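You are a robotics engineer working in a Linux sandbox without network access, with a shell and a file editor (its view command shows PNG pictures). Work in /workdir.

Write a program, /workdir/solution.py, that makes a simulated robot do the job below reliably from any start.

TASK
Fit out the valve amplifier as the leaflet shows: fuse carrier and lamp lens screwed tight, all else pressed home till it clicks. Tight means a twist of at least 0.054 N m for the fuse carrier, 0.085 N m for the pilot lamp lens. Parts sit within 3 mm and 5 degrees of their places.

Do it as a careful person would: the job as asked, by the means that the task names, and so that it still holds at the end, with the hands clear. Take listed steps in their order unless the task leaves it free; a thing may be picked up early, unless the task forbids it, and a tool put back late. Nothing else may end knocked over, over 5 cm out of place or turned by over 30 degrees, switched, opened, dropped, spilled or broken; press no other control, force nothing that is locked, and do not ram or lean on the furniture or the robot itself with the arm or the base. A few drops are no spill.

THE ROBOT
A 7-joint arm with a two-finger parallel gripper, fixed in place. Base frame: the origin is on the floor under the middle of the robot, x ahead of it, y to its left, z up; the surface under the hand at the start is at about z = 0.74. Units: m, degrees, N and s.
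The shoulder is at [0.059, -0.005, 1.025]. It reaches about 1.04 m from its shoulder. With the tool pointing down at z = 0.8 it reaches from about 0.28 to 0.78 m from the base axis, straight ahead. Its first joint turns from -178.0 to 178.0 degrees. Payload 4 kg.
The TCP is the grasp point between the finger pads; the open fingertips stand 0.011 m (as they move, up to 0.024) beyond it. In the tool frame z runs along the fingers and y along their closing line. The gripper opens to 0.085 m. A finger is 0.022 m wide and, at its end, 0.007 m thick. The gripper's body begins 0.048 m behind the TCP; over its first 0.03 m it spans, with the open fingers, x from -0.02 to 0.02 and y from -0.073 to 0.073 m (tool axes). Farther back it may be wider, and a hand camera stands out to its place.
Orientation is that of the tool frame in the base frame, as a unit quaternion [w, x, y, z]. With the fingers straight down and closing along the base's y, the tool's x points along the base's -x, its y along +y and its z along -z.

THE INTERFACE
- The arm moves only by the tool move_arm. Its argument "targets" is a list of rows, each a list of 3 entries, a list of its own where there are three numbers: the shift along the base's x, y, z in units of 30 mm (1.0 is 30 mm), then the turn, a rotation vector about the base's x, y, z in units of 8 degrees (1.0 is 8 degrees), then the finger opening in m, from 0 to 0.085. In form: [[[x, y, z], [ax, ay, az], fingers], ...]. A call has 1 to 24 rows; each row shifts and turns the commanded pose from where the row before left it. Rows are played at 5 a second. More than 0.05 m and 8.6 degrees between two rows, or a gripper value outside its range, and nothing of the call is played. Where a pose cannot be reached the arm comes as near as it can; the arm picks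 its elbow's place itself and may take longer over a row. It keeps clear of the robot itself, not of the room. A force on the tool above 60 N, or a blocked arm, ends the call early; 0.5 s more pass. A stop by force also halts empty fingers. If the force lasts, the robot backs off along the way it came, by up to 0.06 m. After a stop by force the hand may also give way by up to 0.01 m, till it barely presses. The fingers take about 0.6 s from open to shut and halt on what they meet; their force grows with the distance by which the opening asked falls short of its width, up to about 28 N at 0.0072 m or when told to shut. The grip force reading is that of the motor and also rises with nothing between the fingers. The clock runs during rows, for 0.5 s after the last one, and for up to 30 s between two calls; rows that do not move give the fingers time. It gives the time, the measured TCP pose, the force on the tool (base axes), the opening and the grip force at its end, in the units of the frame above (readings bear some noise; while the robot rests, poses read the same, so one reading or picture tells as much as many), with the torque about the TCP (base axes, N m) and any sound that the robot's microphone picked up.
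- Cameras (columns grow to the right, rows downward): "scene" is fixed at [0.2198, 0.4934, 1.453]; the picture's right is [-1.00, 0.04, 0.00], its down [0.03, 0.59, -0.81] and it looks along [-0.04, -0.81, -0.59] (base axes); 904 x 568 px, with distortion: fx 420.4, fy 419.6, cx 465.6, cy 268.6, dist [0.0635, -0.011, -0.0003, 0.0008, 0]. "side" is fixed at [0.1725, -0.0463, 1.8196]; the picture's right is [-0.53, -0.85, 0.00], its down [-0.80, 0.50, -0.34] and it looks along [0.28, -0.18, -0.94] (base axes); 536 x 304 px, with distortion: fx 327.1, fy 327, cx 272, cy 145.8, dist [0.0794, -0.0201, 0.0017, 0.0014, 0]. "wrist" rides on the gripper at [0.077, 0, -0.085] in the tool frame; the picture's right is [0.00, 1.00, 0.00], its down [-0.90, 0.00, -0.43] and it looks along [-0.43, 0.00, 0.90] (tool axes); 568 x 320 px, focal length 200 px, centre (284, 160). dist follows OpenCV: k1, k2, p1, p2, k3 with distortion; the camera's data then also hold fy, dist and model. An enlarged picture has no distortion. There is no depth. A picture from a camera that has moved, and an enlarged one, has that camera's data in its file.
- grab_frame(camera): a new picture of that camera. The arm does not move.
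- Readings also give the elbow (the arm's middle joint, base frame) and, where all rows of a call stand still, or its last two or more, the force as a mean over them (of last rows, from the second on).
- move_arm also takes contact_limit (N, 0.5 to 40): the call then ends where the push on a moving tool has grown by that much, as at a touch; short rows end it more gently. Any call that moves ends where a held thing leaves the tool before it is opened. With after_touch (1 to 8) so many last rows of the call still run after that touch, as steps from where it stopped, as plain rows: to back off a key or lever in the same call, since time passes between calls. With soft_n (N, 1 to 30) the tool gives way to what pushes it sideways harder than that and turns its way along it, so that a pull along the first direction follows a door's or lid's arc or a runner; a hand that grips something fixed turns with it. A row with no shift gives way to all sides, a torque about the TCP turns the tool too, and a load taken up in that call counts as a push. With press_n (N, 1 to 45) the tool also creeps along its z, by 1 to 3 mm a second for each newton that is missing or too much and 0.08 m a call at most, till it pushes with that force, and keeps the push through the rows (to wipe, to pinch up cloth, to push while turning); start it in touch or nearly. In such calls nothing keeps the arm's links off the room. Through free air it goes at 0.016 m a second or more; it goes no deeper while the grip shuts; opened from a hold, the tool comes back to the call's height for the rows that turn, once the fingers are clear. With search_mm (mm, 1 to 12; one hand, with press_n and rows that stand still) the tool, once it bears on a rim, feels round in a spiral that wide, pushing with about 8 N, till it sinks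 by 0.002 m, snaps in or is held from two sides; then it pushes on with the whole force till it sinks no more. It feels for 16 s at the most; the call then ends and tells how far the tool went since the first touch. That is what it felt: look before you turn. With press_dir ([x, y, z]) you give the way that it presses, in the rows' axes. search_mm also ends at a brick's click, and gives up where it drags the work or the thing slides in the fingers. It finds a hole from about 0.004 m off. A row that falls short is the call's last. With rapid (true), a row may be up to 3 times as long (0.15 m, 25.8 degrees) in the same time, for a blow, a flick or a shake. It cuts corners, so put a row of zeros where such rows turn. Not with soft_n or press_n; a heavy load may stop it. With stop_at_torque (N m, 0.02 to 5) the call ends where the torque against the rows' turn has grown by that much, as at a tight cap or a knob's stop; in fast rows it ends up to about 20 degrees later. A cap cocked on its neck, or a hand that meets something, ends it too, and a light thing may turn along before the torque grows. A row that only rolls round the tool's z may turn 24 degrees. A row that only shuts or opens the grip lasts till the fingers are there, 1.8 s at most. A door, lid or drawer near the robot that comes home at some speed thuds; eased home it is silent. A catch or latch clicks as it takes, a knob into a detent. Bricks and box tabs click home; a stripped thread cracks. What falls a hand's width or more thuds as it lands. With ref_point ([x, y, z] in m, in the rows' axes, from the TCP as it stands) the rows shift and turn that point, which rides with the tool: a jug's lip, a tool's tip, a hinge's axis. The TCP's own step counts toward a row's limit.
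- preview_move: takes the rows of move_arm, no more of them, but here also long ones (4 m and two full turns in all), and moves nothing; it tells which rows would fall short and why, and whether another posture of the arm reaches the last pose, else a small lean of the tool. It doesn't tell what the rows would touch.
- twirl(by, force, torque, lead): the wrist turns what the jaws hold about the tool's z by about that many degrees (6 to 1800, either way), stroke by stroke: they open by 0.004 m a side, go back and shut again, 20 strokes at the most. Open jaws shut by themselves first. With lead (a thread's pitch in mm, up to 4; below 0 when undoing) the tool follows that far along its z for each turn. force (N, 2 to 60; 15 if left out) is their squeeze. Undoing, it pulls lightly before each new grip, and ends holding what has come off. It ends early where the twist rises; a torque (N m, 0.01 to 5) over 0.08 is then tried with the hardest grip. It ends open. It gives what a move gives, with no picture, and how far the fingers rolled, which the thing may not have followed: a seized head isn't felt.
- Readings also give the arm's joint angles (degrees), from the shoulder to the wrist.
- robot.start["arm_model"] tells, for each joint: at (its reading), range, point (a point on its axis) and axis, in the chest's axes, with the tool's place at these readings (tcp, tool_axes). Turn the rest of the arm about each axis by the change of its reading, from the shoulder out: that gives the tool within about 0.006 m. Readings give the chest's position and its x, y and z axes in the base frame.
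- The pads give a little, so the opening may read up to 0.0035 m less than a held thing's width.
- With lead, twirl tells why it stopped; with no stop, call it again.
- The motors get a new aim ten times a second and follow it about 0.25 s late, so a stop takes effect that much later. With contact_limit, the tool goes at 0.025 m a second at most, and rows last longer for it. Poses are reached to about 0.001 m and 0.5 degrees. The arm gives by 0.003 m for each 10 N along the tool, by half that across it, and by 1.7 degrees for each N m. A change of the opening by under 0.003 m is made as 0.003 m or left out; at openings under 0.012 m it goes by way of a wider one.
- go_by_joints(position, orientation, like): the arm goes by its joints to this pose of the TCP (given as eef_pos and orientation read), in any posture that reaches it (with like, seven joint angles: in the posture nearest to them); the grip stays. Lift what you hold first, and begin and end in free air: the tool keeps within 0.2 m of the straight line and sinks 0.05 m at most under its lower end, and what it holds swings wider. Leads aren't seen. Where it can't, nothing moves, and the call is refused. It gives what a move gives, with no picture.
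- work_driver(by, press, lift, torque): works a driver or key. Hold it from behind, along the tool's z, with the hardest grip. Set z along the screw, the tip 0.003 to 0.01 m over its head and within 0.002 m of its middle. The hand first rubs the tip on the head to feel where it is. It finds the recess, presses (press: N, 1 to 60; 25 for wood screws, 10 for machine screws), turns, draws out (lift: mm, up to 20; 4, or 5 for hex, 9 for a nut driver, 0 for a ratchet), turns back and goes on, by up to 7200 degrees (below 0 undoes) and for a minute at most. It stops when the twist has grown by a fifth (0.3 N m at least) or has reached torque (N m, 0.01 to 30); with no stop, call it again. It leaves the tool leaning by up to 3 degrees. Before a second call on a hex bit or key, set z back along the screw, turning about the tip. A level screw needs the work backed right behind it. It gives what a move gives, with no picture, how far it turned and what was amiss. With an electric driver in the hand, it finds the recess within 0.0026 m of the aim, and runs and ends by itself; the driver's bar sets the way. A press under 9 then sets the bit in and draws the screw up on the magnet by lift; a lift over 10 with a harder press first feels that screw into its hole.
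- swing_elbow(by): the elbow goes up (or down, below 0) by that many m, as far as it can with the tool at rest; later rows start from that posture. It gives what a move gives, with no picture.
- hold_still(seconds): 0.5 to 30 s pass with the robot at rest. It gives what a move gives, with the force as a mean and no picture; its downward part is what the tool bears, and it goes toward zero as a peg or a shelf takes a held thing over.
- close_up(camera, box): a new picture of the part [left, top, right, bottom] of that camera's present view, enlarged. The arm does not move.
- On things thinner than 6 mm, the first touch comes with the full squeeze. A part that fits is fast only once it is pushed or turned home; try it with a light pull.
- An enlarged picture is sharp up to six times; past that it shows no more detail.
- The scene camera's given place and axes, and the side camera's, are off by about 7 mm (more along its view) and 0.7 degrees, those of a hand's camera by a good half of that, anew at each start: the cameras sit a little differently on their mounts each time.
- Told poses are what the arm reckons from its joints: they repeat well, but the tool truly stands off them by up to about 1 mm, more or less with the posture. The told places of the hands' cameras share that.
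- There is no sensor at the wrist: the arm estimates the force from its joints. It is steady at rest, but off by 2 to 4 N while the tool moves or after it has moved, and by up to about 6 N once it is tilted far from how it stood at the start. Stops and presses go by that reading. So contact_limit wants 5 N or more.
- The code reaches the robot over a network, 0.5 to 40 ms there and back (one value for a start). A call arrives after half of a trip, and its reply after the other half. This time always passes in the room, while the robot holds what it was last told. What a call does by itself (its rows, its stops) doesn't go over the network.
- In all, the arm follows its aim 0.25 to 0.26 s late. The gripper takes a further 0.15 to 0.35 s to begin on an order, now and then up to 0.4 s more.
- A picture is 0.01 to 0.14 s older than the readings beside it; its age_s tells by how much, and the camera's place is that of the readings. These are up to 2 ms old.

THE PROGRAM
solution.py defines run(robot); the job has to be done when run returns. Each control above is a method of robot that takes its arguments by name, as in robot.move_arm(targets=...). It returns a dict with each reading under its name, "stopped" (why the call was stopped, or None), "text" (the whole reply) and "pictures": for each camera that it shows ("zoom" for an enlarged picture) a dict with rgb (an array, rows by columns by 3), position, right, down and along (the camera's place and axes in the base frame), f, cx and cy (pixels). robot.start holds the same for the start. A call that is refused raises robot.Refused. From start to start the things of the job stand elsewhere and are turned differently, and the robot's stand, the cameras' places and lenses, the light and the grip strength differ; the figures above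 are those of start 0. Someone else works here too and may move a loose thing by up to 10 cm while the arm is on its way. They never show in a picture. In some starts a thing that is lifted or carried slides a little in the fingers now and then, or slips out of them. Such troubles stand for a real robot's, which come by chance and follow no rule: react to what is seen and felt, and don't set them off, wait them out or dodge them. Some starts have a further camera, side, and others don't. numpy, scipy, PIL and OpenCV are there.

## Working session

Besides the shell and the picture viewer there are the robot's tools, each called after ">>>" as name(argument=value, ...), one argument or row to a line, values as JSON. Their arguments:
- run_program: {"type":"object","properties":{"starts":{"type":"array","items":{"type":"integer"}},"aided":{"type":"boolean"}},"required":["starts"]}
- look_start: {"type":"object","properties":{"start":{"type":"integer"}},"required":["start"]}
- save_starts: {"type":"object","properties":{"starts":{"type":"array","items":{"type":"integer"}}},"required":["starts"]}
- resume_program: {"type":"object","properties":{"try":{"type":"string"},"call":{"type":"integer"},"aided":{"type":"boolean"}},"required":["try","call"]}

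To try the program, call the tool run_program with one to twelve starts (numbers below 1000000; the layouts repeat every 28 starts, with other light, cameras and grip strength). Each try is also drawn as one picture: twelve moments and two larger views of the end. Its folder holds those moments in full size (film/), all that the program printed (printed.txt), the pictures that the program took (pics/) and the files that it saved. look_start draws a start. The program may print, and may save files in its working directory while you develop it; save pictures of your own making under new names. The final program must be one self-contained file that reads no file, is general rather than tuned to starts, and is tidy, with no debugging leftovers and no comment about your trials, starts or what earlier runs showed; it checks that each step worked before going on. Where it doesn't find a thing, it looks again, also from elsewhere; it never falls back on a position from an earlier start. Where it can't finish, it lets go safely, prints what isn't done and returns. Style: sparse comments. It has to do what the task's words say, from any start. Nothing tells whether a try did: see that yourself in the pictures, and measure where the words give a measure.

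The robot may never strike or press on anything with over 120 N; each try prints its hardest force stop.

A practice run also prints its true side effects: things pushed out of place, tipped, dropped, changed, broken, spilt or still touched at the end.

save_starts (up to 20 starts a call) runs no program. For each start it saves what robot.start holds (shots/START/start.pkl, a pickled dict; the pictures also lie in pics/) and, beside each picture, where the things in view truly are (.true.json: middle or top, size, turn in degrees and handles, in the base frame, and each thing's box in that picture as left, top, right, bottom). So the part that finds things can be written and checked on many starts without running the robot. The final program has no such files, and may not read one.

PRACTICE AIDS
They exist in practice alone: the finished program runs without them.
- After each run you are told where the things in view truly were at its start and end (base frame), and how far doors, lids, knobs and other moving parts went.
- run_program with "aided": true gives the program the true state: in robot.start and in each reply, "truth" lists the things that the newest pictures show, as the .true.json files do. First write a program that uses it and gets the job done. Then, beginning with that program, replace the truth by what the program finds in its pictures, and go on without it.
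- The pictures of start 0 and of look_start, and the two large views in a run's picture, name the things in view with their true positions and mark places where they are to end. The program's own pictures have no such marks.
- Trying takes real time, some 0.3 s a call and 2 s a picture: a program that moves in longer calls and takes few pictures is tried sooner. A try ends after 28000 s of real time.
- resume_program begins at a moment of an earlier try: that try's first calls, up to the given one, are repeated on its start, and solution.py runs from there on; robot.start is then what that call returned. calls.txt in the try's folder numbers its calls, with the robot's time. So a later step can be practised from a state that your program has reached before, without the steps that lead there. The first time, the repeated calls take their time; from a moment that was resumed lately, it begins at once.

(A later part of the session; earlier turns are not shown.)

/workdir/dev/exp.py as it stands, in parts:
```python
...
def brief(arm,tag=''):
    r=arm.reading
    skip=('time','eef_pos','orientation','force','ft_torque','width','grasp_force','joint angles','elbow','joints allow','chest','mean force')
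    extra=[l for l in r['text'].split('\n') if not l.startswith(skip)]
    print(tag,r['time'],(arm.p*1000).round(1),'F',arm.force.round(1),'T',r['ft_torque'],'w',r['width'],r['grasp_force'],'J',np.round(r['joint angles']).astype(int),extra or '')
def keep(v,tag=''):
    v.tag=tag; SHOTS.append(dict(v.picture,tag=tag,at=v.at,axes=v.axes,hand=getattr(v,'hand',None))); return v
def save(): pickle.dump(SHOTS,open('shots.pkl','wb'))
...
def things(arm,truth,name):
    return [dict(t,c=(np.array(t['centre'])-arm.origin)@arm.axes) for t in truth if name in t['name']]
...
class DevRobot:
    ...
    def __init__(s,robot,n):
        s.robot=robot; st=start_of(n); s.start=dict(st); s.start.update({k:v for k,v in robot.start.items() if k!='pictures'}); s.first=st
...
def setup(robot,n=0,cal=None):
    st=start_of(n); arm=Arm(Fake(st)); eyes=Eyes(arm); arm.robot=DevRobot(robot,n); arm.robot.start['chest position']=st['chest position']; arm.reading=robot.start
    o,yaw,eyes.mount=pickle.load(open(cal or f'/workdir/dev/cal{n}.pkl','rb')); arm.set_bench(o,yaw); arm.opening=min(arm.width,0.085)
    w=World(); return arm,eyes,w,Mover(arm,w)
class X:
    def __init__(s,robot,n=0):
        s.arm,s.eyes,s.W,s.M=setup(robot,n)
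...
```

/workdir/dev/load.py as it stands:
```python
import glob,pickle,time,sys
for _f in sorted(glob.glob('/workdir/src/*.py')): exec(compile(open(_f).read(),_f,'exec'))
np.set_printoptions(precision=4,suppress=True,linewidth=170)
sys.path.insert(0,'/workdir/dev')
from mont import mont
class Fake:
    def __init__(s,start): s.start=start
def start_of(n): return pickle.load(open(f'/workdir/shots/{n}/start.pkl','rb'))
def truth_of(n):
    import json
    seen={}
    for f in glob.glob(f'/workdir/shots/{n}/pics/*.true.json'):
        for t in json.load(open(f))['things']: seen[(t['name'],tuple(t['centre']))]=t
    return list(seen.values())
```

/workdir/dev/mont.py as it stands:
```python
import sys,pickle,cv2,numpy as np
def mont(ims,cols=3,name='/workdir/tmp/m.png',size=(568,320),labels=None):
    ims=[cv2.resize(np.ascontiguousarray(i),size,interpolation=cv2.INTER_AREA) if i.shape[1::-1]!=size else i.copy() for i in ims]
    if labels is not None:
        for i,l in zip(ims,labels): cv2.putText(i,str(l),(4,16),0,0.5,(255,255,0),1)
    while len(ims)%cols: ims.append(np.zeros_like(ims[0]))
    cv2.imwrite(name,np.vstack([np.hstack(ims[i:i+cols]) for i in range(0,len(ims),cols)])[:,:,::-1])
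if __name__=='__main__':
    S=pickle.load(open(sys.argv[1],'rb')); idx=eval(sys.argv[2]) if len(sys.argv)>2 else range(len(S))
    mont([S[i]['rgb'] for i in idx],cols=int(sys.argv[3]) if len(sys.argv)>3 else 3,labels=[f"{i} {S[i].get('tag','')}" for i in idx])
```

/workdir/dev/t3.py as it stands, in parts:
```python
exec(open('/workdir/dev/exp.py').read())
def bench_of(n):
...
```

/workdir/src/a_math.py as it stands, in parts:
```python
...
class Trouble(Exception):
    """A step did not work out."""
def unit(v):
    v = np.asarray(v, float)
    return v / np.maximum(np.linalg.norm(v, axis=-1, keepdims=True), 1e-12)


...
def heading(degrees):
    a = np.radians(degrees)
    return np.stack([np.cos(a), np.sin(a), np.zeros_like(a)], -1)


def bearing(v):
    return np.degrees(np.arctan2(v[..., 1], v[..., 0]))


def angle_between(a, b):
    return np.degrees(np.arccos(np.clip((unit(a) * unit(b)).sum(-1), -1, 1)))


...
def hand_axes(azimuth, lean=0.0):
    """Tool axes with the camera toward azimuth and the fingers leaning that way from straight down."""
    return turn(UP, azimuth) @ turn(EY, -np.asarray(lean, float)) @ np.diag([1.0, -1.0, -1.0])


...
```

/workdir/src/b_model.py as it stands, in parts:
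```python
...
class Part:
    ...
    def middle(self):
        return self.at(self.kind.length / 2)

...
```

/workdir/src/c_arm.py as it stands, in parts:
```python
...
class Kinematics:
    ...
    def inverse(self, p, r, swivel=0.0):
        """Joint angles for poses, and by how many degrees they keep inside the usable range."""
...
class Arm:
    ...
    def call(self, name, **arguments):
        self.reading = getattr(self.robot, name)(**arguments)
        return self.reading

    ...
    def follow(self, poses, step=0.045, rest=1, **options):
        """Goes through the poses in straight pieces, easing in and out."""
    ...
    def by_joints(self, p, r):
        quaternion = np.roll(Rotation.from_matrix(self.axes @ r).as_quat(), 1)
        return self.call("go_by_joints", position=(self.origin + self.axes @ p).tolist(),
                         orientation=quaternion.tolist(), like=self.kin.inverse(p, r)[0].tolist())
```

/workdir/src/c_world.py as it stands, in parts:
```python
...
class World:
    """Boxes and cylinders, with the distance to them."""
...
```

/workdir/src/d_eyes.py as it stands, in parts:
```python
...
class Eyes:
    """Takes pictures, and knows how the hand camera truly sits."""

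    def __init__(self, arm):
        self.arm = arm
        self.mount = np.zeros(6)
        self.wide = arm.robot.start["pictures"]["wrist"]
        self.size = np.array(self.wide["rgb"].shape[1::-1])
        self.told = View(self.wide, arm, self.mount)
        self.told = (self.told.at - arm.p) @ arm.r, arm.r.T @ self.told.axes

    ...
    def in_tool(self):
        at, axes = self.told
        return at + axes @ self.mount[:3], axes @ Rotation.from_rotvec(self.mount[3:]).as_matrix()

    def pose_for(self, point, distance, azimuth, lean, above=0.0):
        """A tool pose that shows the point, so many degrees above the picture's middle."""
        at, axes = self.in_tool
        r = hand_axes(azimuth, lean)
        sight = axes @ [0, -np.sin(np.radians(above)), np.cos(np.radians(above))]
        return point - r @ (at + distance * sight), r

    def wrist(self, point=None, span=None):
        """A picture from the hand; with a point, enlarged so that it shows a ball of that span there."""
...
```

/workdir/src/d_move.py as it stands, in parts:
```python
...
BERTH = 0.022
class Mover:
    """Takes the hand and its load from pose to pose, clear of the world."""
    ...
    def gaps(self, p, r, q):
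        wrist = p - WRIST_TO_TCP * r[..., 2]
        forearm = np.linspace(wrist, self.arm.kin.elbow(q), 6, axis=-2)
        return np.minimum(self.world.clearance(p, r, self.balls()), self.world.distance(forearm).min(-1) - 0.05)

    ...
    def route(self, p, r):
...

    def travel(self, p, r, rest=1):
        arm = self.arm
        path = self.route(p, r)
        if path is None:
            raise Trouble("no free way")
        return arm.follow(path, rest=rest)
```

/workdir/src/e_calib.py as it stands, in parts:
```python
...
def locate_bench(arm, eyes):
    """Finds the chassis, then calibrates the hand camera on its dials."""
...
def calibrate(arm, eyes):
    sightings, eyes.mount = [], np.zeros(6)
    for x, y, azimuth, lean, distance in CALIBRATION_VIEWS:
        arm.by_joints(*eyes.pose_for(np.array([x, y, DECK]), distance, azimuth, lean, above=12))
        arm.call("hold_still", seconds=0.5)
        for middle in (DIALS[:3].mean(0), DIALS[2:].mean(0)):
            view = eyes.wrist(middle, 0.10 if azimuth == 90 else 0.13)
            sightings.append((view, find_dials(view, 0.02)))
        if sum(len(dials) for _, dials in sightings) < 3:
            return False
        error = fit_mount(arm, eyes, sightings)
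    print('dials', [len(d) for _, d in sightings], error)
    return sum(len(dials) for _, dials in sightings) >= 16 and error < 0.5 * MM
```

View /workdir/tmp/m.png

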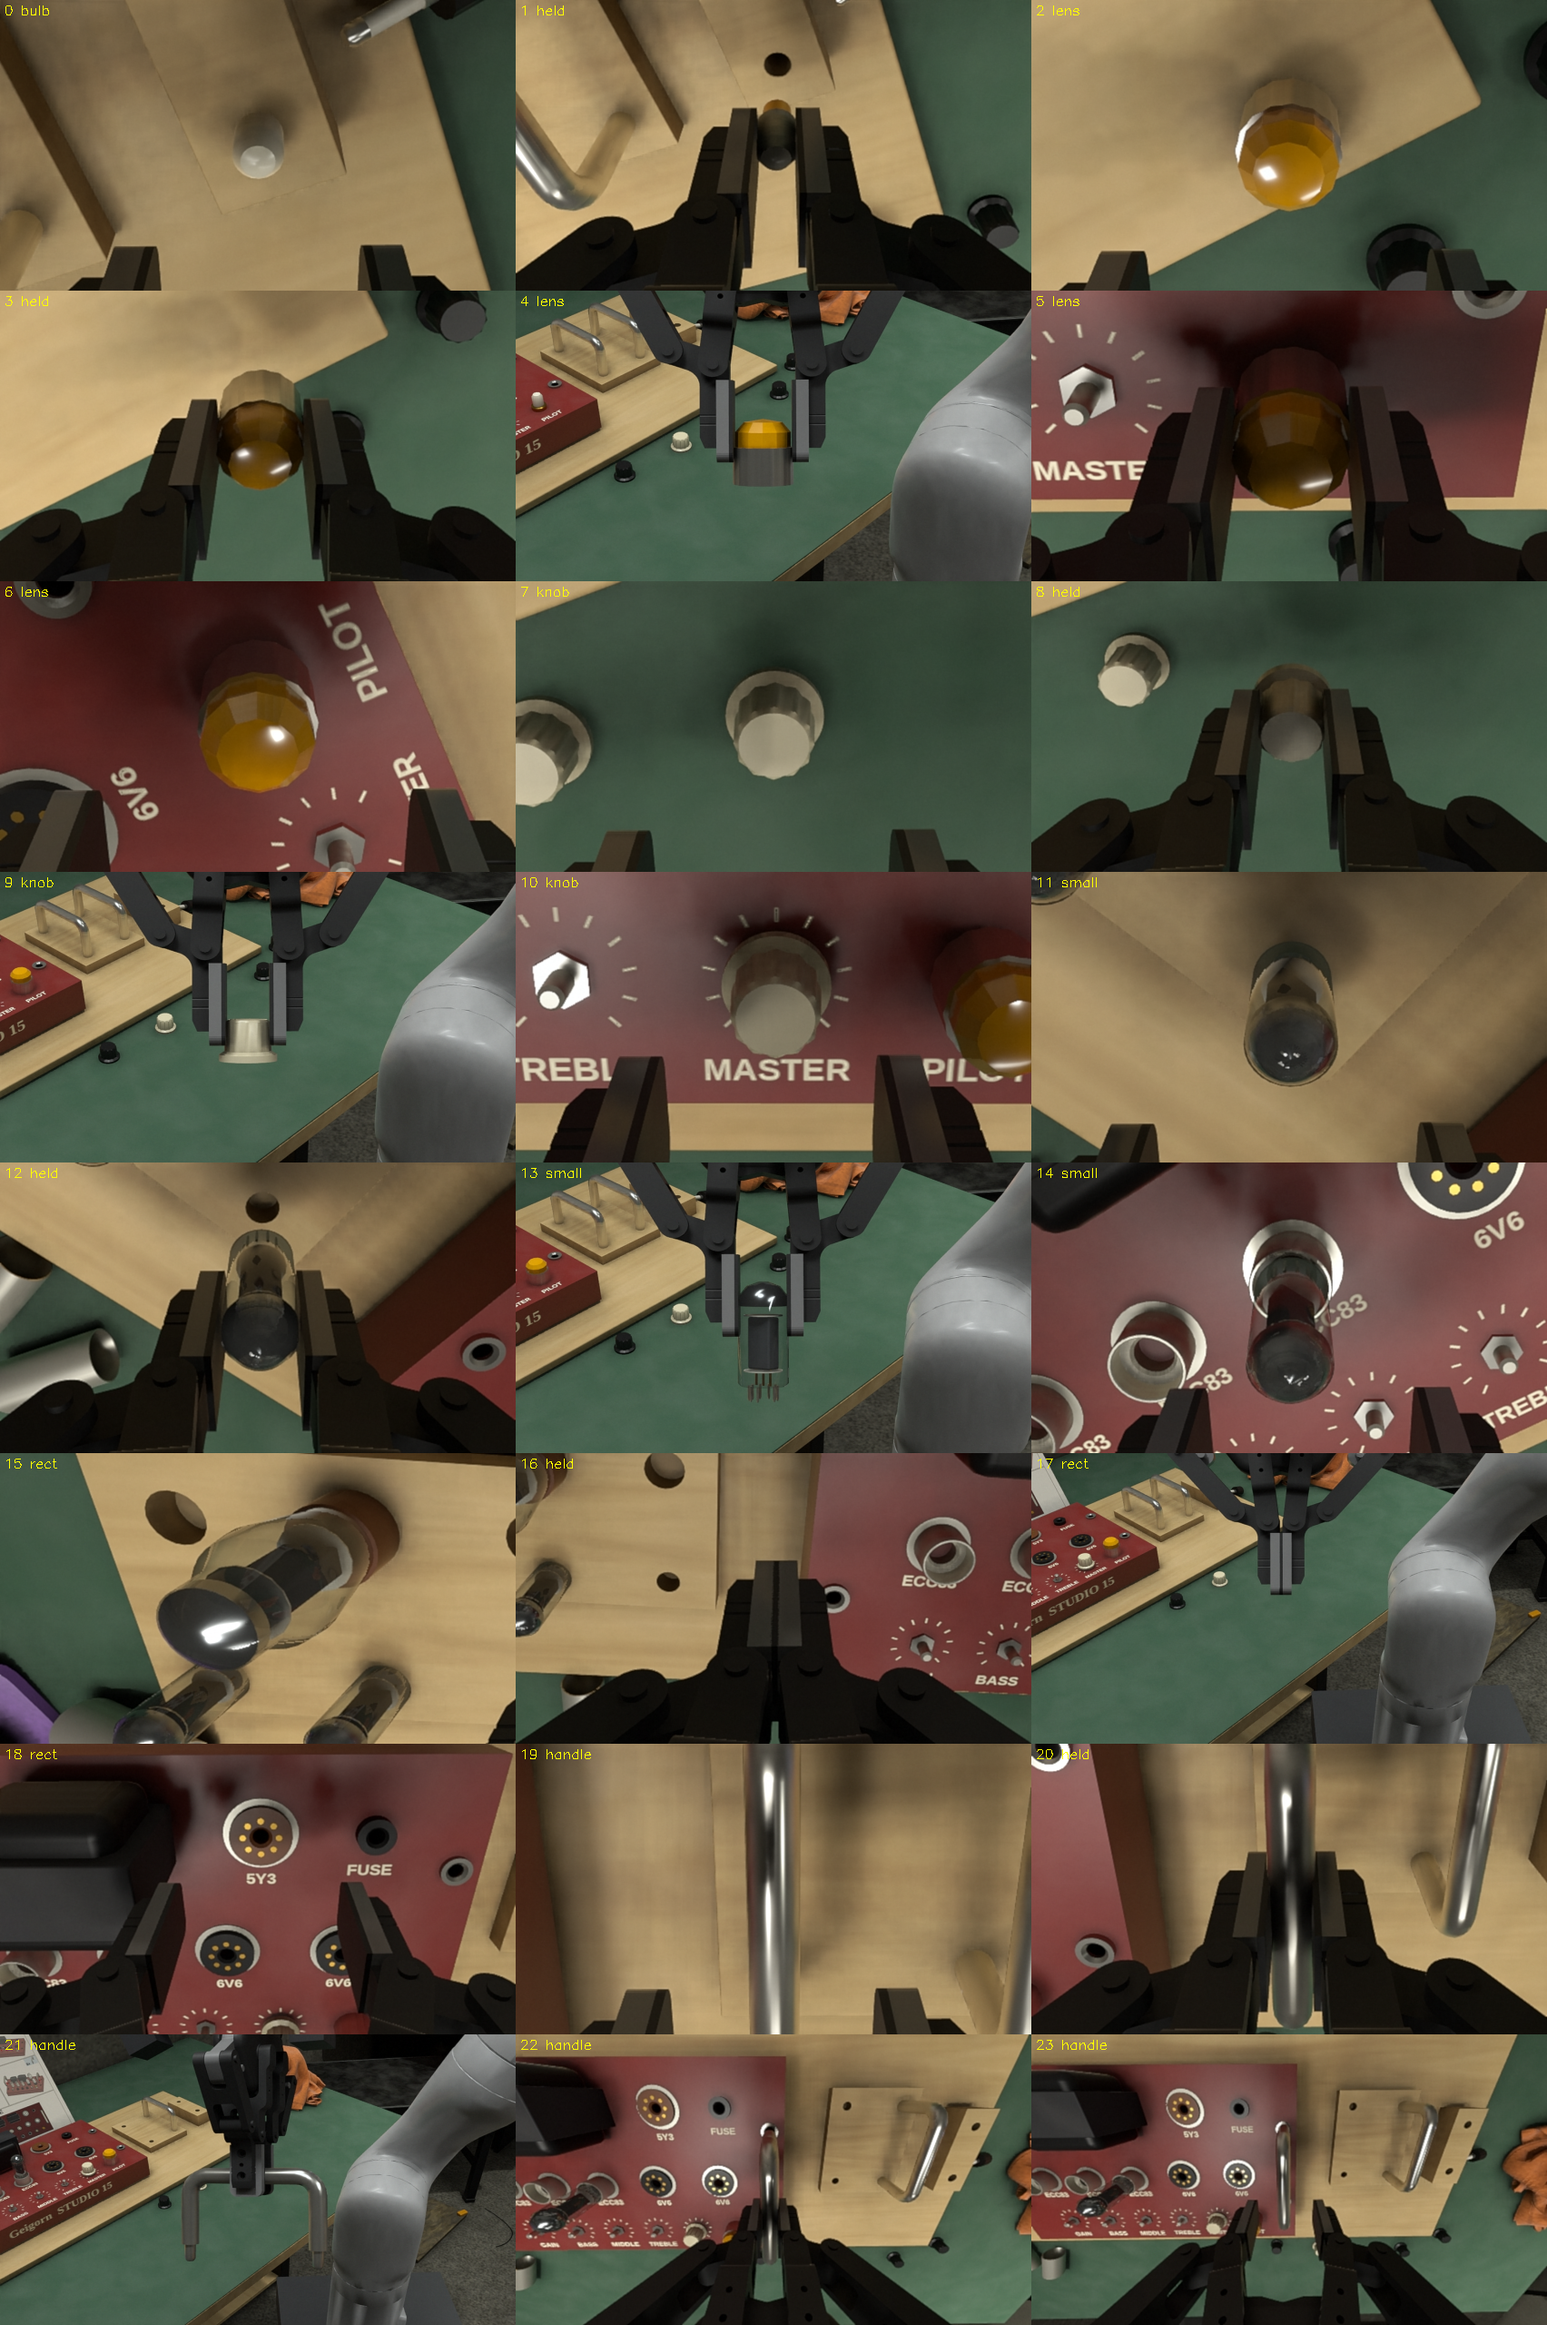

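```bash
cd /workdir; cat >> src/d_move.py <<'E'
    def settle_elbow(self):
        if abs(self.arm.q[2]) > 12:
            self.arm.call("swing_elbow", by=0.15)

E
python3 - <<'E'
s=open('/workdir/src/d_move.py').read()
s=s.replace("return arm.follow(path, rest=rest)\n\n\n","return arm.follow(path, rest=rest)\n\n")+"\n"
open('/workdir/src/d_move.py','w').write(s)
s=open('/workdir/src/d_eyes.py').read()
s=s.replace('''    def __init__(self, arm):
        self.arm = arm
        self.mount''','''    def __init__(self, mover):
        self.mover, self.arm = mover, mover.arm
        arm = self.arm
        self.mount''')
s=s.replace('''    def pose_for(self, point, distance, azimuth, lean, above=0.0):
        """A tool pose that shows the point, so many degrees above the picture's middle."""
        at, axes = self.in_tool
        r = hand_axes(azimuth, lean)
        sight = axes @ [0, -np.sin(np.radians(above)), np.cos(np.radians(above))]
        return point - r @ (at + distance * sight), r
''','''    def pose_for(self, point, distance, azimuth, lean, above=0.0, aside=0.0):
        """A tool pose that shows the point so many degrees above and beside the picture's middle."""
        at, axes = self.in_tool
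        r = hand_axes(azimuth, lean)
        sight = unit(np.stack([np.tan(np.radians(aside)), -np.tan(np.radians(above)), np.ones_like(above)], -1))
        offset = at + np.asarray(distance)[..., None] * sight @ axes.T
        return point - (r @ offset[..., None])[..., 0], r

    def go_and_see(self, point, toward, distance, span):
        """A picture of the point from as near to the direction toward as the arm can come."""
        arm, mover = self.arm, self.mover
        wide = span > 0.6 * distance
        grid = np.meshgrid([1, 1.25, 1.6], np.arange(-30, 211, 15), np.arange(-30, 71, 10),
                           [16] if wide else [8, 22], [0] if wide else [-25, 0, 25])
        far, azimuth, lean, above, aside = (g.ravel().astype(float) for g in grid)
        p, r = self.pose_for(point, far * distance, azimuth, lean, above, aside)
        q, room = arm.kin.inverse(p, r)
        eye = p + r @ self.in_tool[0]
        cost = (angle_between(eye - point, toward) + 25 * (far - 1) + 0.1 * np.abs(aside)
                + 0.06 * np.abs(q - arm.q).max(-1) + 0.04 * np.abs(q[:, 4:] * [1, 0, 1]).max(-1))
        order = [i for i in np.argsort(cost) if room[i] > 0][:150]
        for i in np.array(order, int)[mover.gaps(p[order], r[order], q[order]) > BERTH + 5 * MM][:8]:
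            if mover.travel(p[i], r[i], rest=2, must=False):
                return self.wrist(point, span)
        raise Trouble("no place to look from")
''')
open('/workdir/src/d_eyes.py','w').write(s)
s=open('/workdir/src/d_move.py').read()
s=s.replace('''    def travel(self, p, r, rest=1):
        arm = self.arm
        path = self.route(p, r)
        if path is None:
            raise Trouble("no free way")
        return arm.follow(path, rest=rest)
''','''    def travel(self, p, r, rest=1, must=True):
        arm = self.arm
        self.settle_elbow()
        path = self.route(p, r)
        if path is None and must:
            raise Trouble("no free way")
        return path and arm.follow(path, rest=rest)
''').replace("> 12:","> 20:")
open('/workdir/src/d_move.py','w').write(s)
s=open('/workdir/src/e_calib.py').read()
s=s.replace('''        arm.by_joints(*eyes.pose_for(np.array([x, y, DECK]), distance, azimuth, lean, above=12))
        arm.call("hold_still", seconds=0.5)
''','''        pose = eyes.pose_for(np.array([x, y, DECK]), distance, azimuth, lean, above=12)
        if arm.kin.room(*pose) < -4 or not eyes.mover.travel(*pose, rest=3, must=False):
            print("SKIP", x, y, arm.kin.inverse(*pose))
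            continue
''')
open('/workdir/src/e_calib.py','w').write(s)
s=open('/workdir/dev/exp.py').read()
s=s.replace("arm=Arm(Fake(st)); eyes=Eyes(arm);","arm=Arm(Fake(st)); w=World(); M=Mover(arm,w); eyes=Eyes(M);").replace("w=World(); return arm,eyes,w,Mover(arm,w)","return arm,eyes,w,M")
open('/workdir/dev/exp.py','w').write(s)
E
cat > src/f_survey.py <<'E'
SURVEY = ((0.36, 0.03, ((180, 35), (-90, 5), (-70, 45))),
          (0.33, -0.19, ((0, 35), (90, 25), (180, 40), (-90, 35))),
          (0.0, -0.21, ((0, 30), (-90, 30), (180, 30))),
          (-0.33, -0.19, ((0, 40), (90, 25), (-90, 35), (180, 35))),
          (-0.40, 0.05, ((-100, 45), (-60, 5), (0, 40))),
          (-0.19, 0.04, ((0, 0), (-90, 30))),
          (0.08, 0.03, ((0, 0),)))


def slant(azimuth, tilt):
    return heading(azimuth) * np.sin(np.radians(tilt)) + UP * np.cos(np.radians(tilt))


E
cat > solution.py <<'E'
exec(open('/workdir/dev/exp.py').read())
def run(robot):
    try: go(robot)
    finally: save()
def go(robot):
    arm=Arm(robot); W=World(); M=Mover(arm,W); eyes=Eyes(M)
    W.boxes['unknown']=np.array([-0.4,0,0.8]),np.array([0.25,0.4,0.055]),np.eye(3)
    W.boxes['unknown2']=np.array([0.0,0,0.78]),np.array([0.7,0.4,0.045]),np.eye(3)
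    locate_bench(arm,eyes); brief(arm,'cal')
    print(arm.origin,arm.yaw,eyes.mount[:3]*1000,np.degrees(eyes.mount[3:]))
    pickle.dump((arm.origin,arm.yaw,eyes.mount),open('cal.pkl','wb'))
    TR={}
    def note():
        for t in things(arm,robot.grab_frame(camera='wrist')['truth'],''): TR[(t['name'],tuple(t['centre']))]=t
    for x,y,dirs in SURVEY:
        for k,d in enumerate(dirs):
            p=np.array([x,y,0.76]); t=time.time(); v=keep(eyes.go_and_see(p,slant(*d),0.3,0.3),'survey')
            s=unit(v.at-p); brief(arm,f'{x,y,d} got {bearing(s):.0f} {angle_between(s,UP):.0f} {np.linalg.norm(v.at-p):.2f} {time.time()-t:.1f}s')
            if k==1: note()
    pickle.dump(list(TR.values()),open('truth.pkl','wb'))
    done=set()
    for t in TR.values():
        key=(t['name'],t['tilt']>5)
        if key in done and not('power' in t['name'] and t['tilt']>5): continue
        done.add(key)
        if t['tilt']<5 and np.random.rand()<0.6: continue
        out=bearing(arm.kin.shoulder-t['c'])
        for d in ((out,8),(out-60,40),(out+60,40)):
            keep(eyes.go_and_see(t['c'],slant(*d),0.2,max(t['size'])*1.3+0.025),t['name'])
E
```

```text
(no output)
```

>>> run_program(
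  starts=[0,9],
  aided=true,
)

```text
start 0: the program ran to its end; ended at 172 s after 111 calls; force stops 0; side effects: none; picture: runs/012_start0/film.png
truly, at the start (base frame, m): valve shield middle [0.677, 0.015, 0.754], turned 132.0 degrees; small valve middle [0.812, -0.027, 0.79], turned -135.0 degrees; valve shield middle [0.629, -0.002, 0.754], turned 106.0 degrees; small valve middle [0.765, -0.074, 0.79], turned -135.0 degrees; fluted knob middle [0.349, -0.325, 0.749], turned 139.0 degrees; valve shield middle [0.819, 0.045, 0.763], turned 70.0 degrees; black-based power valve middle [0.823, -0.266, 0.769], turned -118.0 degrees; black-based power valve middle [0.778, -0.226, 0.769], turned -56.0 degrees; small valve middle [0.718, -0.12, 0.79], turned -135.0 degrees; brown-based rectifier valve middle [0.815, -0.123, 0.804], turned -135.0 degrees; fuse carrier middle [0.273, -0.652, 0.756], turned -41.0 degrees; pilot bulb middle [0.299, -0.61, 0.788], turned -135.0 degrees; fluted knob middle [0.169, -0.487, 0.749], turned -92.0 degrees; pilot lamp lens middle [0.214, -0.525, 0.769], turned -135.0 degrees; fluted knob middle [0.147, -0.557, 0.749], turned 1.0 degrees; fluted knob middle [0.238, -0.409, 0.749], turned -51.0 degrees
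truly, at the end (base frame, m): valve shield middle [0.677, 0.015, 0.754], turned 132.0 degrees; small valve middle [0.812, -0.027, 0.79], turned -135.0 degrees; valve shield middle [0.629, -0.002, 0.754], turned 106.0 degrees; small valve middle [0.765, -0.074, 0.79], turned -135.0 degrees; fluted knob middle [0.349, -0.325, 0.749], turned 139.0 degrees; valve shield middle [0.819, 0.045, 0.763], turned 70.0 degrees; black-based power valve middle [0.823, -0.266, 0.769], turned -118.0 degrees; black-based power valve middle [0.778, -0.226, 0.769], turned -56.0 degrees; small valve middle [0.718, -0.12, 0.79], turned -135.0 degrees; brown-based rectifier valve middle [0.815, -0.123, 0.804], turned -135.0 degrees; fuse carrier middle [0.273, -0.652, 0.756], turned -41.0 degrees; pilot bulb middle [0.299, -0.61, 0.788], turned -135.0 degrees; fluted knob middle [0.169, -0.487, 0.749], turned -92.0 degrees; pilot lamp lens middle [0.214, -0.525, 0.769], turned -135.0 degrees; fluted knob middle [0.147, -0.557, 0.749], turned 1.0 degrees; fluted knob middle [0.238, -0.409, 0.749], turned -51.0 degrees
  962.3] F [ 0.4 -0.6  0.3] T [-0.06, -0.15, -0.16] w 0.0852 0.0 J [-64  45   2  57   6  96  20] 
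(0.33, -0.19, (180, 40)) got -179 40 0.30 3.3s 65.1 [ 254.  -194.7  951.6] F [-1.   0.4 -0.6] T [0.02, 0.09, -0.04] w 0.0852 0.1 J [-52  25 -13 103  41  63  62] 
(0.33, -0.19, (-90, 35)) got -76 31 0.30 2.8s 69.3 [ 365.9 -340.5  897. ] F [0.9 0.2 1. ] T [0.39, 0.11, -0.03] w 0.0852 0.2 J [-139   25  -25  129  -53   38  132] 
(0.0, -0.21, (0, 30)) got -1 31 0.30 3.4s 73.8 [ 154.8 -214.2  897.3] F [ 2.8 -2.   0.1] T [-0.03, -0.6, -0.31] w 0.0852 0.0 J [-90  38 -22 100 -25  64 130] 
(0.0, -0.21, (-90, 30)) got -47 11 0.30 3.1s 77.5 [  66.4 -282.8  941.6] F [1.2 0.3 0.2] T [0.33, -0.15, 0.01] w 0.0852 0.1 J [-55   4  -6 129 -25  37  68] 
(0.0, -0.21, (180, 30)) got -179 30 0.30 2.4s 80.4 [ -41.8 -214.3  962. ] F [-0.9 -0.2  0.8] T [0.18, -0.05, -0.04] w 0.0852 0.1 J [-17  29 -10  88  21  77  46] 
(-0.33, -0.19, (0, 40)) got 0 39 0.30 4.8s 86.7 [-253.7 -185.2  952.6] F [ 2.6 -0.1 -0.9] T [0.23, -0.25, 0.0] w 0.0852 0.1 J [ -8  31  14  91 -44  54 -90] 
(-0.33, -0.19, (90, 25)) got 91 19 0.30 2.7s 90.3 [-334.8 -184.9  966.6] F [ 0.5 -0.1 -0. ] T [0.29, 0.03, -0.12] w 0.0852 0.1 J [  0  57   6  31 -12 101 -42] 
(-0.33, -0.19, (-90, 35)) got -90 31 0.37 2.3s 93.1 [-334.3 -382.5  961.7] F [0.7 0.8 0.3] T [0.4, 0.11, -0.07] w 0.0852 0.0 J [  61   31   30   99   31   51 -100] 
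(-0.33, -0.19, (180, 35)) got 167 19 0.30 3.6s 97.9 [-336.  -192.9  966.1] F [-0.2 -1.5  0.3] T [-0.23, 0.05, -0.12] w 0.0852 0.1 J [  2  58 -12  28  14 103  23] 
(-0.4, 0.05, (-100, 45)) got -105 41 0.38 3.5s 101.9 [-462.2 -165.9  925.6] F [ 1.4 -0.5  0.8] T [0.42, -0.07, 0.15] w 0.0852 0.0 J [ 33  65  24  42  30  71 -92] 
(-0.4, 0.05, (-60, 5)) got -77 11 0.30 2.5s 105.2 [-378.9  -45.9  941.5] F [-0.3 -0.2 -0.9] T [0.2, 0.23, -0.1] w 0.0852 0.1 J [  0  57  -2  37  13  69 -34] 
(-0.4, 0.05, (0, 40)) got -1 40 0.37 3.3s 109.0 [-175.8   45.5  924.6] F [ 3.4 -1.1 -0.3] T [0.26, -0.31, -0.07] w 0.0852 0.0 J [-55  69 -49  47  -4  64  83] 
(-0.19, 0.04, (0, 0)) got -76 1 0.30 3.7s 114.1 [-146.5   -9.3  955.2] F [ 0.6 -0.1 -0.9] T [0.32, 0.04, -0.22] w 0.0852 0.1 J [-14  46  20  55 -20  72  33] 
(-0.19, 0.04, (-90, 30)) got -76 21 0.30 3.4s 117.4 [-161.2  -85.1  922.9] F [-0.2 -0.6 -0.1] T [0.09, 0.0, -0.16] w 0.0852 0.1 J [  8  32  31 101 -21  23   2] 
(0.08, 0.03, (0, 0)) got -115 1 0.30 3.9s 121.1 [ 75.3 -35.1 956.3] F [-0.5 -0.1  0.4] T [0.23, 0.2, -0.19] w 0.0852 0.0 J [-27  35  23  78 -15  60   6]

start 9: the program ran to its end; ended at 171 s after 103 calls; force stops 0; side effects: none; picture: runs/012_start9/film.png
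truly, at the start (base frame, m): valve shield middle [0.629, -0.05, 0.754], turned 136.0 degrees; small valve middle [0.812, -0.027, 0.79], turned -135.0 degrees; valve shield middle [0.602, 0.014, 0.754], turned 140.0 degrees; small valve middle [0.765, -0.074, 0.79], turned -135.0 degrees; fluted knob middle [0.322, -0.291, 0.749], turned 2.0 degrees; valve shield middle [0.734, 0.107, 0.754], turned 45.0 degrees; black-based power valve middle [0.861, -0.076, 0.797], turned -135.0 degrees; black-based power valve middle [0.768, -0.17, 0.797], turned -135.0 degrees; small valve middle [0.718, -0.12, 0.79], turned -135.0 degrees; brown-based rectifier valve middle [0.815, -0.123, 0.804], turned -135.0 degrees; fuse carrier middle [0.252, -0.669, 0.749], turned 107.0 degrees; pilot bulb middle [0.299, -0.61, 0.788], turned -135.0 degrees; fluted knob middle [0.362, -0.451, 0.763], turned -43.0 degrees; pilot lamp lens middle [0.336, -0.392, 0.769], turned 30.0 degrees; fluted knob middle [0.157, -0.454, 0.749], turned 61.0 degrees; fluted knob middle [0.137, -0.519, 0.749], turned 143.0 degrees
truly, at the end (base frame, m): valve shield middle [0.629, -0.05, 0.754], turned 136.0 degrees; small valve middle [0.812, -0.027, 0.79], turned -135.0 degrees; valve shield middle [0.602, 0.014, 0.754], turned 140.0 degrees; small valve middle [0.765, -0.074, 0.79], turned -135.0 degrees; fluted knob middle [0.322, -0.291, 0.749], turned 2.0 degrees; valve shield middle [0.734, 0.107, 0.754], turned 45.0 degrees; black-based power valve middle [0.861, -0.076, 0.797], turned -135.0 degrees; black-based power valve middle [0.768, -0.17, 0.797], turned -135.0 degrees; small valve middle [0.718, -0.12, 0.79], turned -135.0 degrees; brown-based rectifier valve middle [0.815, -0.123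, 0.804], turned -135.0 degrees; fuse carrier middle [0.252, -0.669, 0.749], turned 107.0 degrees; pilot bulb middle [0.299, -0.61, 0.788], turned -135.0 degrees; fluted knob middle [0.362, -0.451, 0.763], turned -43.0 degrees; pilot lamp lens middle [0.336, -0.392, 0.769], turned 30.0 degrees; fluted knob middle [0.157, -0.454, 0.749], turned 61.0 degrees; fluted knob middle [0.137, -0.519, 0.749], turned 143.0 degrees
962.9] F [0.9 0.8 0.8] T [0.05, -0.11, -0.13] w 0.0851 0.2 J [-62  46   6  56   3  97  21] 
(0.33, -0.19, (180, 40)) got -179 39 0.30 3.3s 67.5 [ 251.7 -194.6  952.9] F [ 1.4  0.4 -1.1] T [0.01, -0.05, -0.05] w 0.0851 0.0 J [-49  24 -10 103  39  62  63] 
(0.33, -0.19, (-90, 35)) got -76 31 0.30 3.3s 71.8 [ 364.9 -340.6  899.3] F [-0.3 -0.4 -0.1] T [-0.19, 0.0, -0.02] w 0.0851 0.0 J [-135   24  -20  129  -55   40  134] 
(0.0, -0.21, (0, 30)) got -1 31 0.30 2.5s 75.0 [ 154.5 -215.6  899.4] F [ 0.6 -0.2  0.4] T [0.03, -0.14, -0.03] w 0.0851 0.1 J [-93  39 -28 101 -22  62 126] 
(0.0, -0.21, (-90, 30)) got -63 11 0.30 3.9s 80.2 [  43.7 -297.   944.2] F [ 0.3 -0.3 -0.6] T [-0.1, -0.13, 0.07] w 0.0851 0.0 J [-25  -1  14 133 -16  30  36] 
(0.0, -0.21, (180, 30)) got -179 29 0.30 2.1s 83.2 [ -43.3 -215.5  963.2] F [ 1.4  0.  -0.3] T [0.04, -0.07, -0.13] w 0.0851 0.0 J [-8 28  5 88 15 75 52] 
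(-0.33, -0.19, (0, 40)) got 0 39 0.30 4.5s 89.8 [-251.5 -184.1  952.8] F [0.2 0.2 1.3] T [0.0, 0.07, -0.05] w 0.0851 0.0 J [ -1  32  27  92 -52  58 -84] 
(-0.33, -0.19, (90, 25)) got 91 19 0.30 4.1s 94.7 [-335.8 -183.3  967.5] F [ 0.9 -0.6  0.8] T [-0.13, -0.18, -0.11] w 0.0851 0.1 J [  0  57   8  29 -14 101 -42] 
(-0.33, -0.19, (-90, 35)) got -91 31 0.30 2.2s 97.7 [-335.4 -344.5  899.5] F [-0.6 -1.5 -1. ] T [-0.3, -0.12, -0.06] w 0.0851 0.0 J [ 60  40  37 102  27  38 -97] 
(-0.33, -0.19, (180, 35)) got 167 19 0.30 4.4s 103.0 [-338.  -193.   967.5] F [ 1.1 -1.2 -1.1] T [-0.11, -0.16, 0.02] w 0.0851 0.0 J [  1  60 -17  26  18 105  22] 
(-0.4, 0.05, (-100, 45)) got -105 41 0.38 2.9s 107.0 [-463.9 -166.2  927.7] F [ 0.  -1.4 -1.3] T [-0.43, -0.19, 0.06] w 0.0851 0.1 J [ 31  65  16  40  37  74 -94] 
(-0.4, 0.05, (-60, 5)) got -76 11 0.30 2.5s 109.4 [-379.9  -45.   943.9] F [-0.1 -1.7 -0.8] T [-0.33, -0.28, -0.01] w 0.0851 0.0 J [ -2  58  -8  36  18  71 -36] 
(-0.4, 0.05, (0, 40)) got -1 41 0.37 2.9s 113.3 [-175.5   44.6  927.5] F [0.  0.2 0.2] T [0.0, -0.09, -0.04] w 0.0851 0.1 J [-56  70 -55  48   1  63  80] 
(-0.19, 0.04, (0, 0)) got -73 1 0.30 5.0s 118.6 [-147.8   -8.9  957.3] F [ 0.7 -0.6 -0.4] T [0.05, -0.07, -0.03] w 0.0851 0.0 J [-14  47  22  54 -21  74  33] 
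(-0.19, 0.04, (-90, 30)) got -91 31 0.30 4.6s 123.1 [-196.1 -114.9  899.8] F [ 0.1 -2.8 -1.1] T [-0.42, -0.32, -0.03] w 0.0851 0.0 J [ 32  40  46 107   3  13 -49] 
(0.08, 0.03, (0, 0)) got -106 1 0.30 4.7s 128.7 [ 74.9 -33.6 958.5] F [ 0.6 -1.8 -0.6] T [-0.15, -0.28, -0.03] w 0.0851 0.2 J [-54  36 -24  76  18  61 -18]
```

```bash
cd /workdir; d=$(ls -d runs/* | tail -1); cat $d/printed.txt | cut -c1-260; python3 dev/mont.py $d/shots.pkl "range(20)" 4
```

```text
dials [3, 3, 4, 5, 3, 3, 3, 3, 5, 5, 3, 3, 4, 3] 0.00016363547108775415
cal 42.4 [-238.  -144.9  940.7] F [ 0.9 -0.8 -0.1] T [-0.19, -0.2, 0.01] w 0.0851 0.1 J [ 0 48  7 54  4 84 60] 
[ 0.5821 -0.3474  0.0001] -134.96755683627458 [ 3.8466  1.9014 -5.3906] [ 0.0265 -0.0426 -0.0761]
(0.36, 0.03, (180, 35)) got -179 39 0.30 2.6s 46.8 [282.3  24.6 952.5] F [ 0.6 -0.8 -1.3] T [-0.29, 0.04, 0.12] w 0.0851 0.1 J [-39  52  18  50  16  76  91] 
(0.36, 0.03, (-90, 5)) got -82 1 0.30 2.8s 49.8 [387.1 -28.3 957.8] F [ 0.5 -1.2 -0.6] T [-0.14, -0.23, -0.02] w 0.0851 0.0 J [-68  46  13  54 -19  77  65] 
(0.36, 0.03, (-70, 45)) got -76 41 0.30 1.9s 52.5 [ 400.5 -142.2  870.3] F [-0.9 -1.6 -0.9] T [-0.22, -0.03, -0.16] w 0.0851 0.0 J [-122   46  -34  112  -70   24  135] 
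(0.33, -0.19, (0, 35)) got -0 39 0.30 5.7s 59.1 [ 407.6 -184.3  953.4] F [-0.   0.8 -0.5] T [0.08, 0.05, 0.07] w 0.0851 0.0 J [-79  49  28  59 -37 102 -32] 
(0.33, -0.19, (90, 25)) got 91 29 0.30 3.5s 63.9 [ 324.4 -147.   962.9] F [0.9 0.8 0.8] T [0.05, -0.11, -0.13] w 0.0851 0.2 J [-62  46   6  56   3  97  21] 
(0.33, -0.19, (180, 40)) got -179 39 0.30 3.3s 67.5 [ 251.7 -194.6  952.9] F [ 1.4  0.4 -1.1] T [0.01, -0.05, -0.05] w 0.0851 0.0 J [-49  24 -10 103  39  62  63] 
(0.33, -0.19, (-90, 35)) got -76 31 0.30 3.3s 71.8 [ 364.9 -340.6  899.3] F [-0.3 -0.4 -0.1] T [-0.19, 0.0, -0.02] w 0.0851 0.0 J [-135   24  -20  129  -55   40  134] 
(0.0, -0.21, (0, 30)) got -1 31 0.30 2.5s 75.0 [ 154.5 -215.6  899.4] F [ 0.6 -0.2  0.4] T [0.03, -0.14, -0.03] w 0.0851 0.1 J [-93  39 -28 101 -22  62 126] 
(0.0, -0.21, (-90, 30)) got -63 11 0.30 3.9s 80.2 [  43.7 -297.   944.2] F [ 0.3 -0.3 -0.6] T [-0.1, -0.13, 0.07] w 0.0851 0.0 J [-25  -1  14 133 -16  30  36] 
(0.0, -0.21, (180, 30)) got -179 29 0.30 2.1s 83.2 [ -43.3 -215.5  963.2] F [ 1.4  0.  -0.3] T [0.04, -0.07, -0.13] w 0.0851 0.0 J [-8 28  5 88 15 75 52] 
(-0.33, -0.19, (0, 40)) got 0 39 0.30 4.5s 89.8 [-251.5 -184.1  952.8] F [0.2 0.2 1.3] T [0.0, 0.07, -0.05] w 0.0851 0.0 J [ -1  32  27  92 -52  58 -84] 
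(-0.33, -0.19, (90, 25)) got 91 19 0.30 4.1s 94.7 [-335.8 -183.3  967.5] F [ 0.9 -0.6  0.8] T [-0.13, -0.18, -0.11] w 0.0851 0.1 J [  0  57   8  29 -14 101 -42] 
(-0.33, -0.19, (-90, 35)) got -91 31 0.30 2.2s 97.7 [-335.4 -344.5  899.5] F [-0.6 -1.5 -1. ] T [-0.3, -0.12, -0.06] w 0.0851 0.0 J [ 60  40  37 102  27  38 -97] 
(-0.33, -0.19, (180, 35)) got 167 19 0.30 4.4s 103.0 [-338.  -193.   967.5] F [ 1.1 -1.2 -1.1] T [-0.11, -0.16, 0.02] w 0.0851 0.0 J [  1  60 -17  26  18 105  22] 
(-0.4, 0.05, (-100, 45)) got -105 41 0.38 2.9s 107.0 [-463.9 -166.2  927.7] F [ 0.  -1.4 -1.3] T [-0.43, -0.19, 0.06] w 0.0851 0.1 J [ 31  65  16  40  37  74 -94] 
(-0.4, 0.05, (-60, 5)) got -76 11 0.30 2.5s 109.4 [-379.9  -45.   943.9] F [-0.1 -1.7 -0.8] T [-0.33, -0.28, -0.01] w 0.0851 0.0 J [ -2  58  -8  36  18  71 -36] 
(-0.4, 0.05, (0, 40)) got -1 41 0.37 2.9s 113.3 [-175.5   44.6  927.5] F [0.  0.2 0.2] T [0.0, -0.09, -0.04] w 0.0851 0.1 J [-56  70 -55  48   1  63  80] 
(-0.19, 0.04, (0, 0)) got -73 1 0.30 5.0s 118.6 [-147.8   -8.9  957.3] F [ 0.7 -0.6 -0.4] T [0.05, -0.07, -0.03] w 0.0851 0.0 J [-14  47  22  54 -21  74  33] 
(-0.19, 0.04, (-90, 30)) got -91 31 0.30 4.6s 123.1 [-196.1 -114.9  899.8] F [ 0.1 -2.8 -1.1] T [-0.42, -0.32, -0.03] w 0.0851 0.0 J [ 32  40  46 107   3  13 -49] 
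(0.08, 0.03, (0, 0)) got -106 1 0.30 4.7s 128.7 [ 74.9 -33.6 958.5] F [ 0.6 -1.8 -0.6] T [-0.15, -0.28, -0.03] w 0.0851 0.2 J [-54  36 -24  76  18  61 -18] 
```

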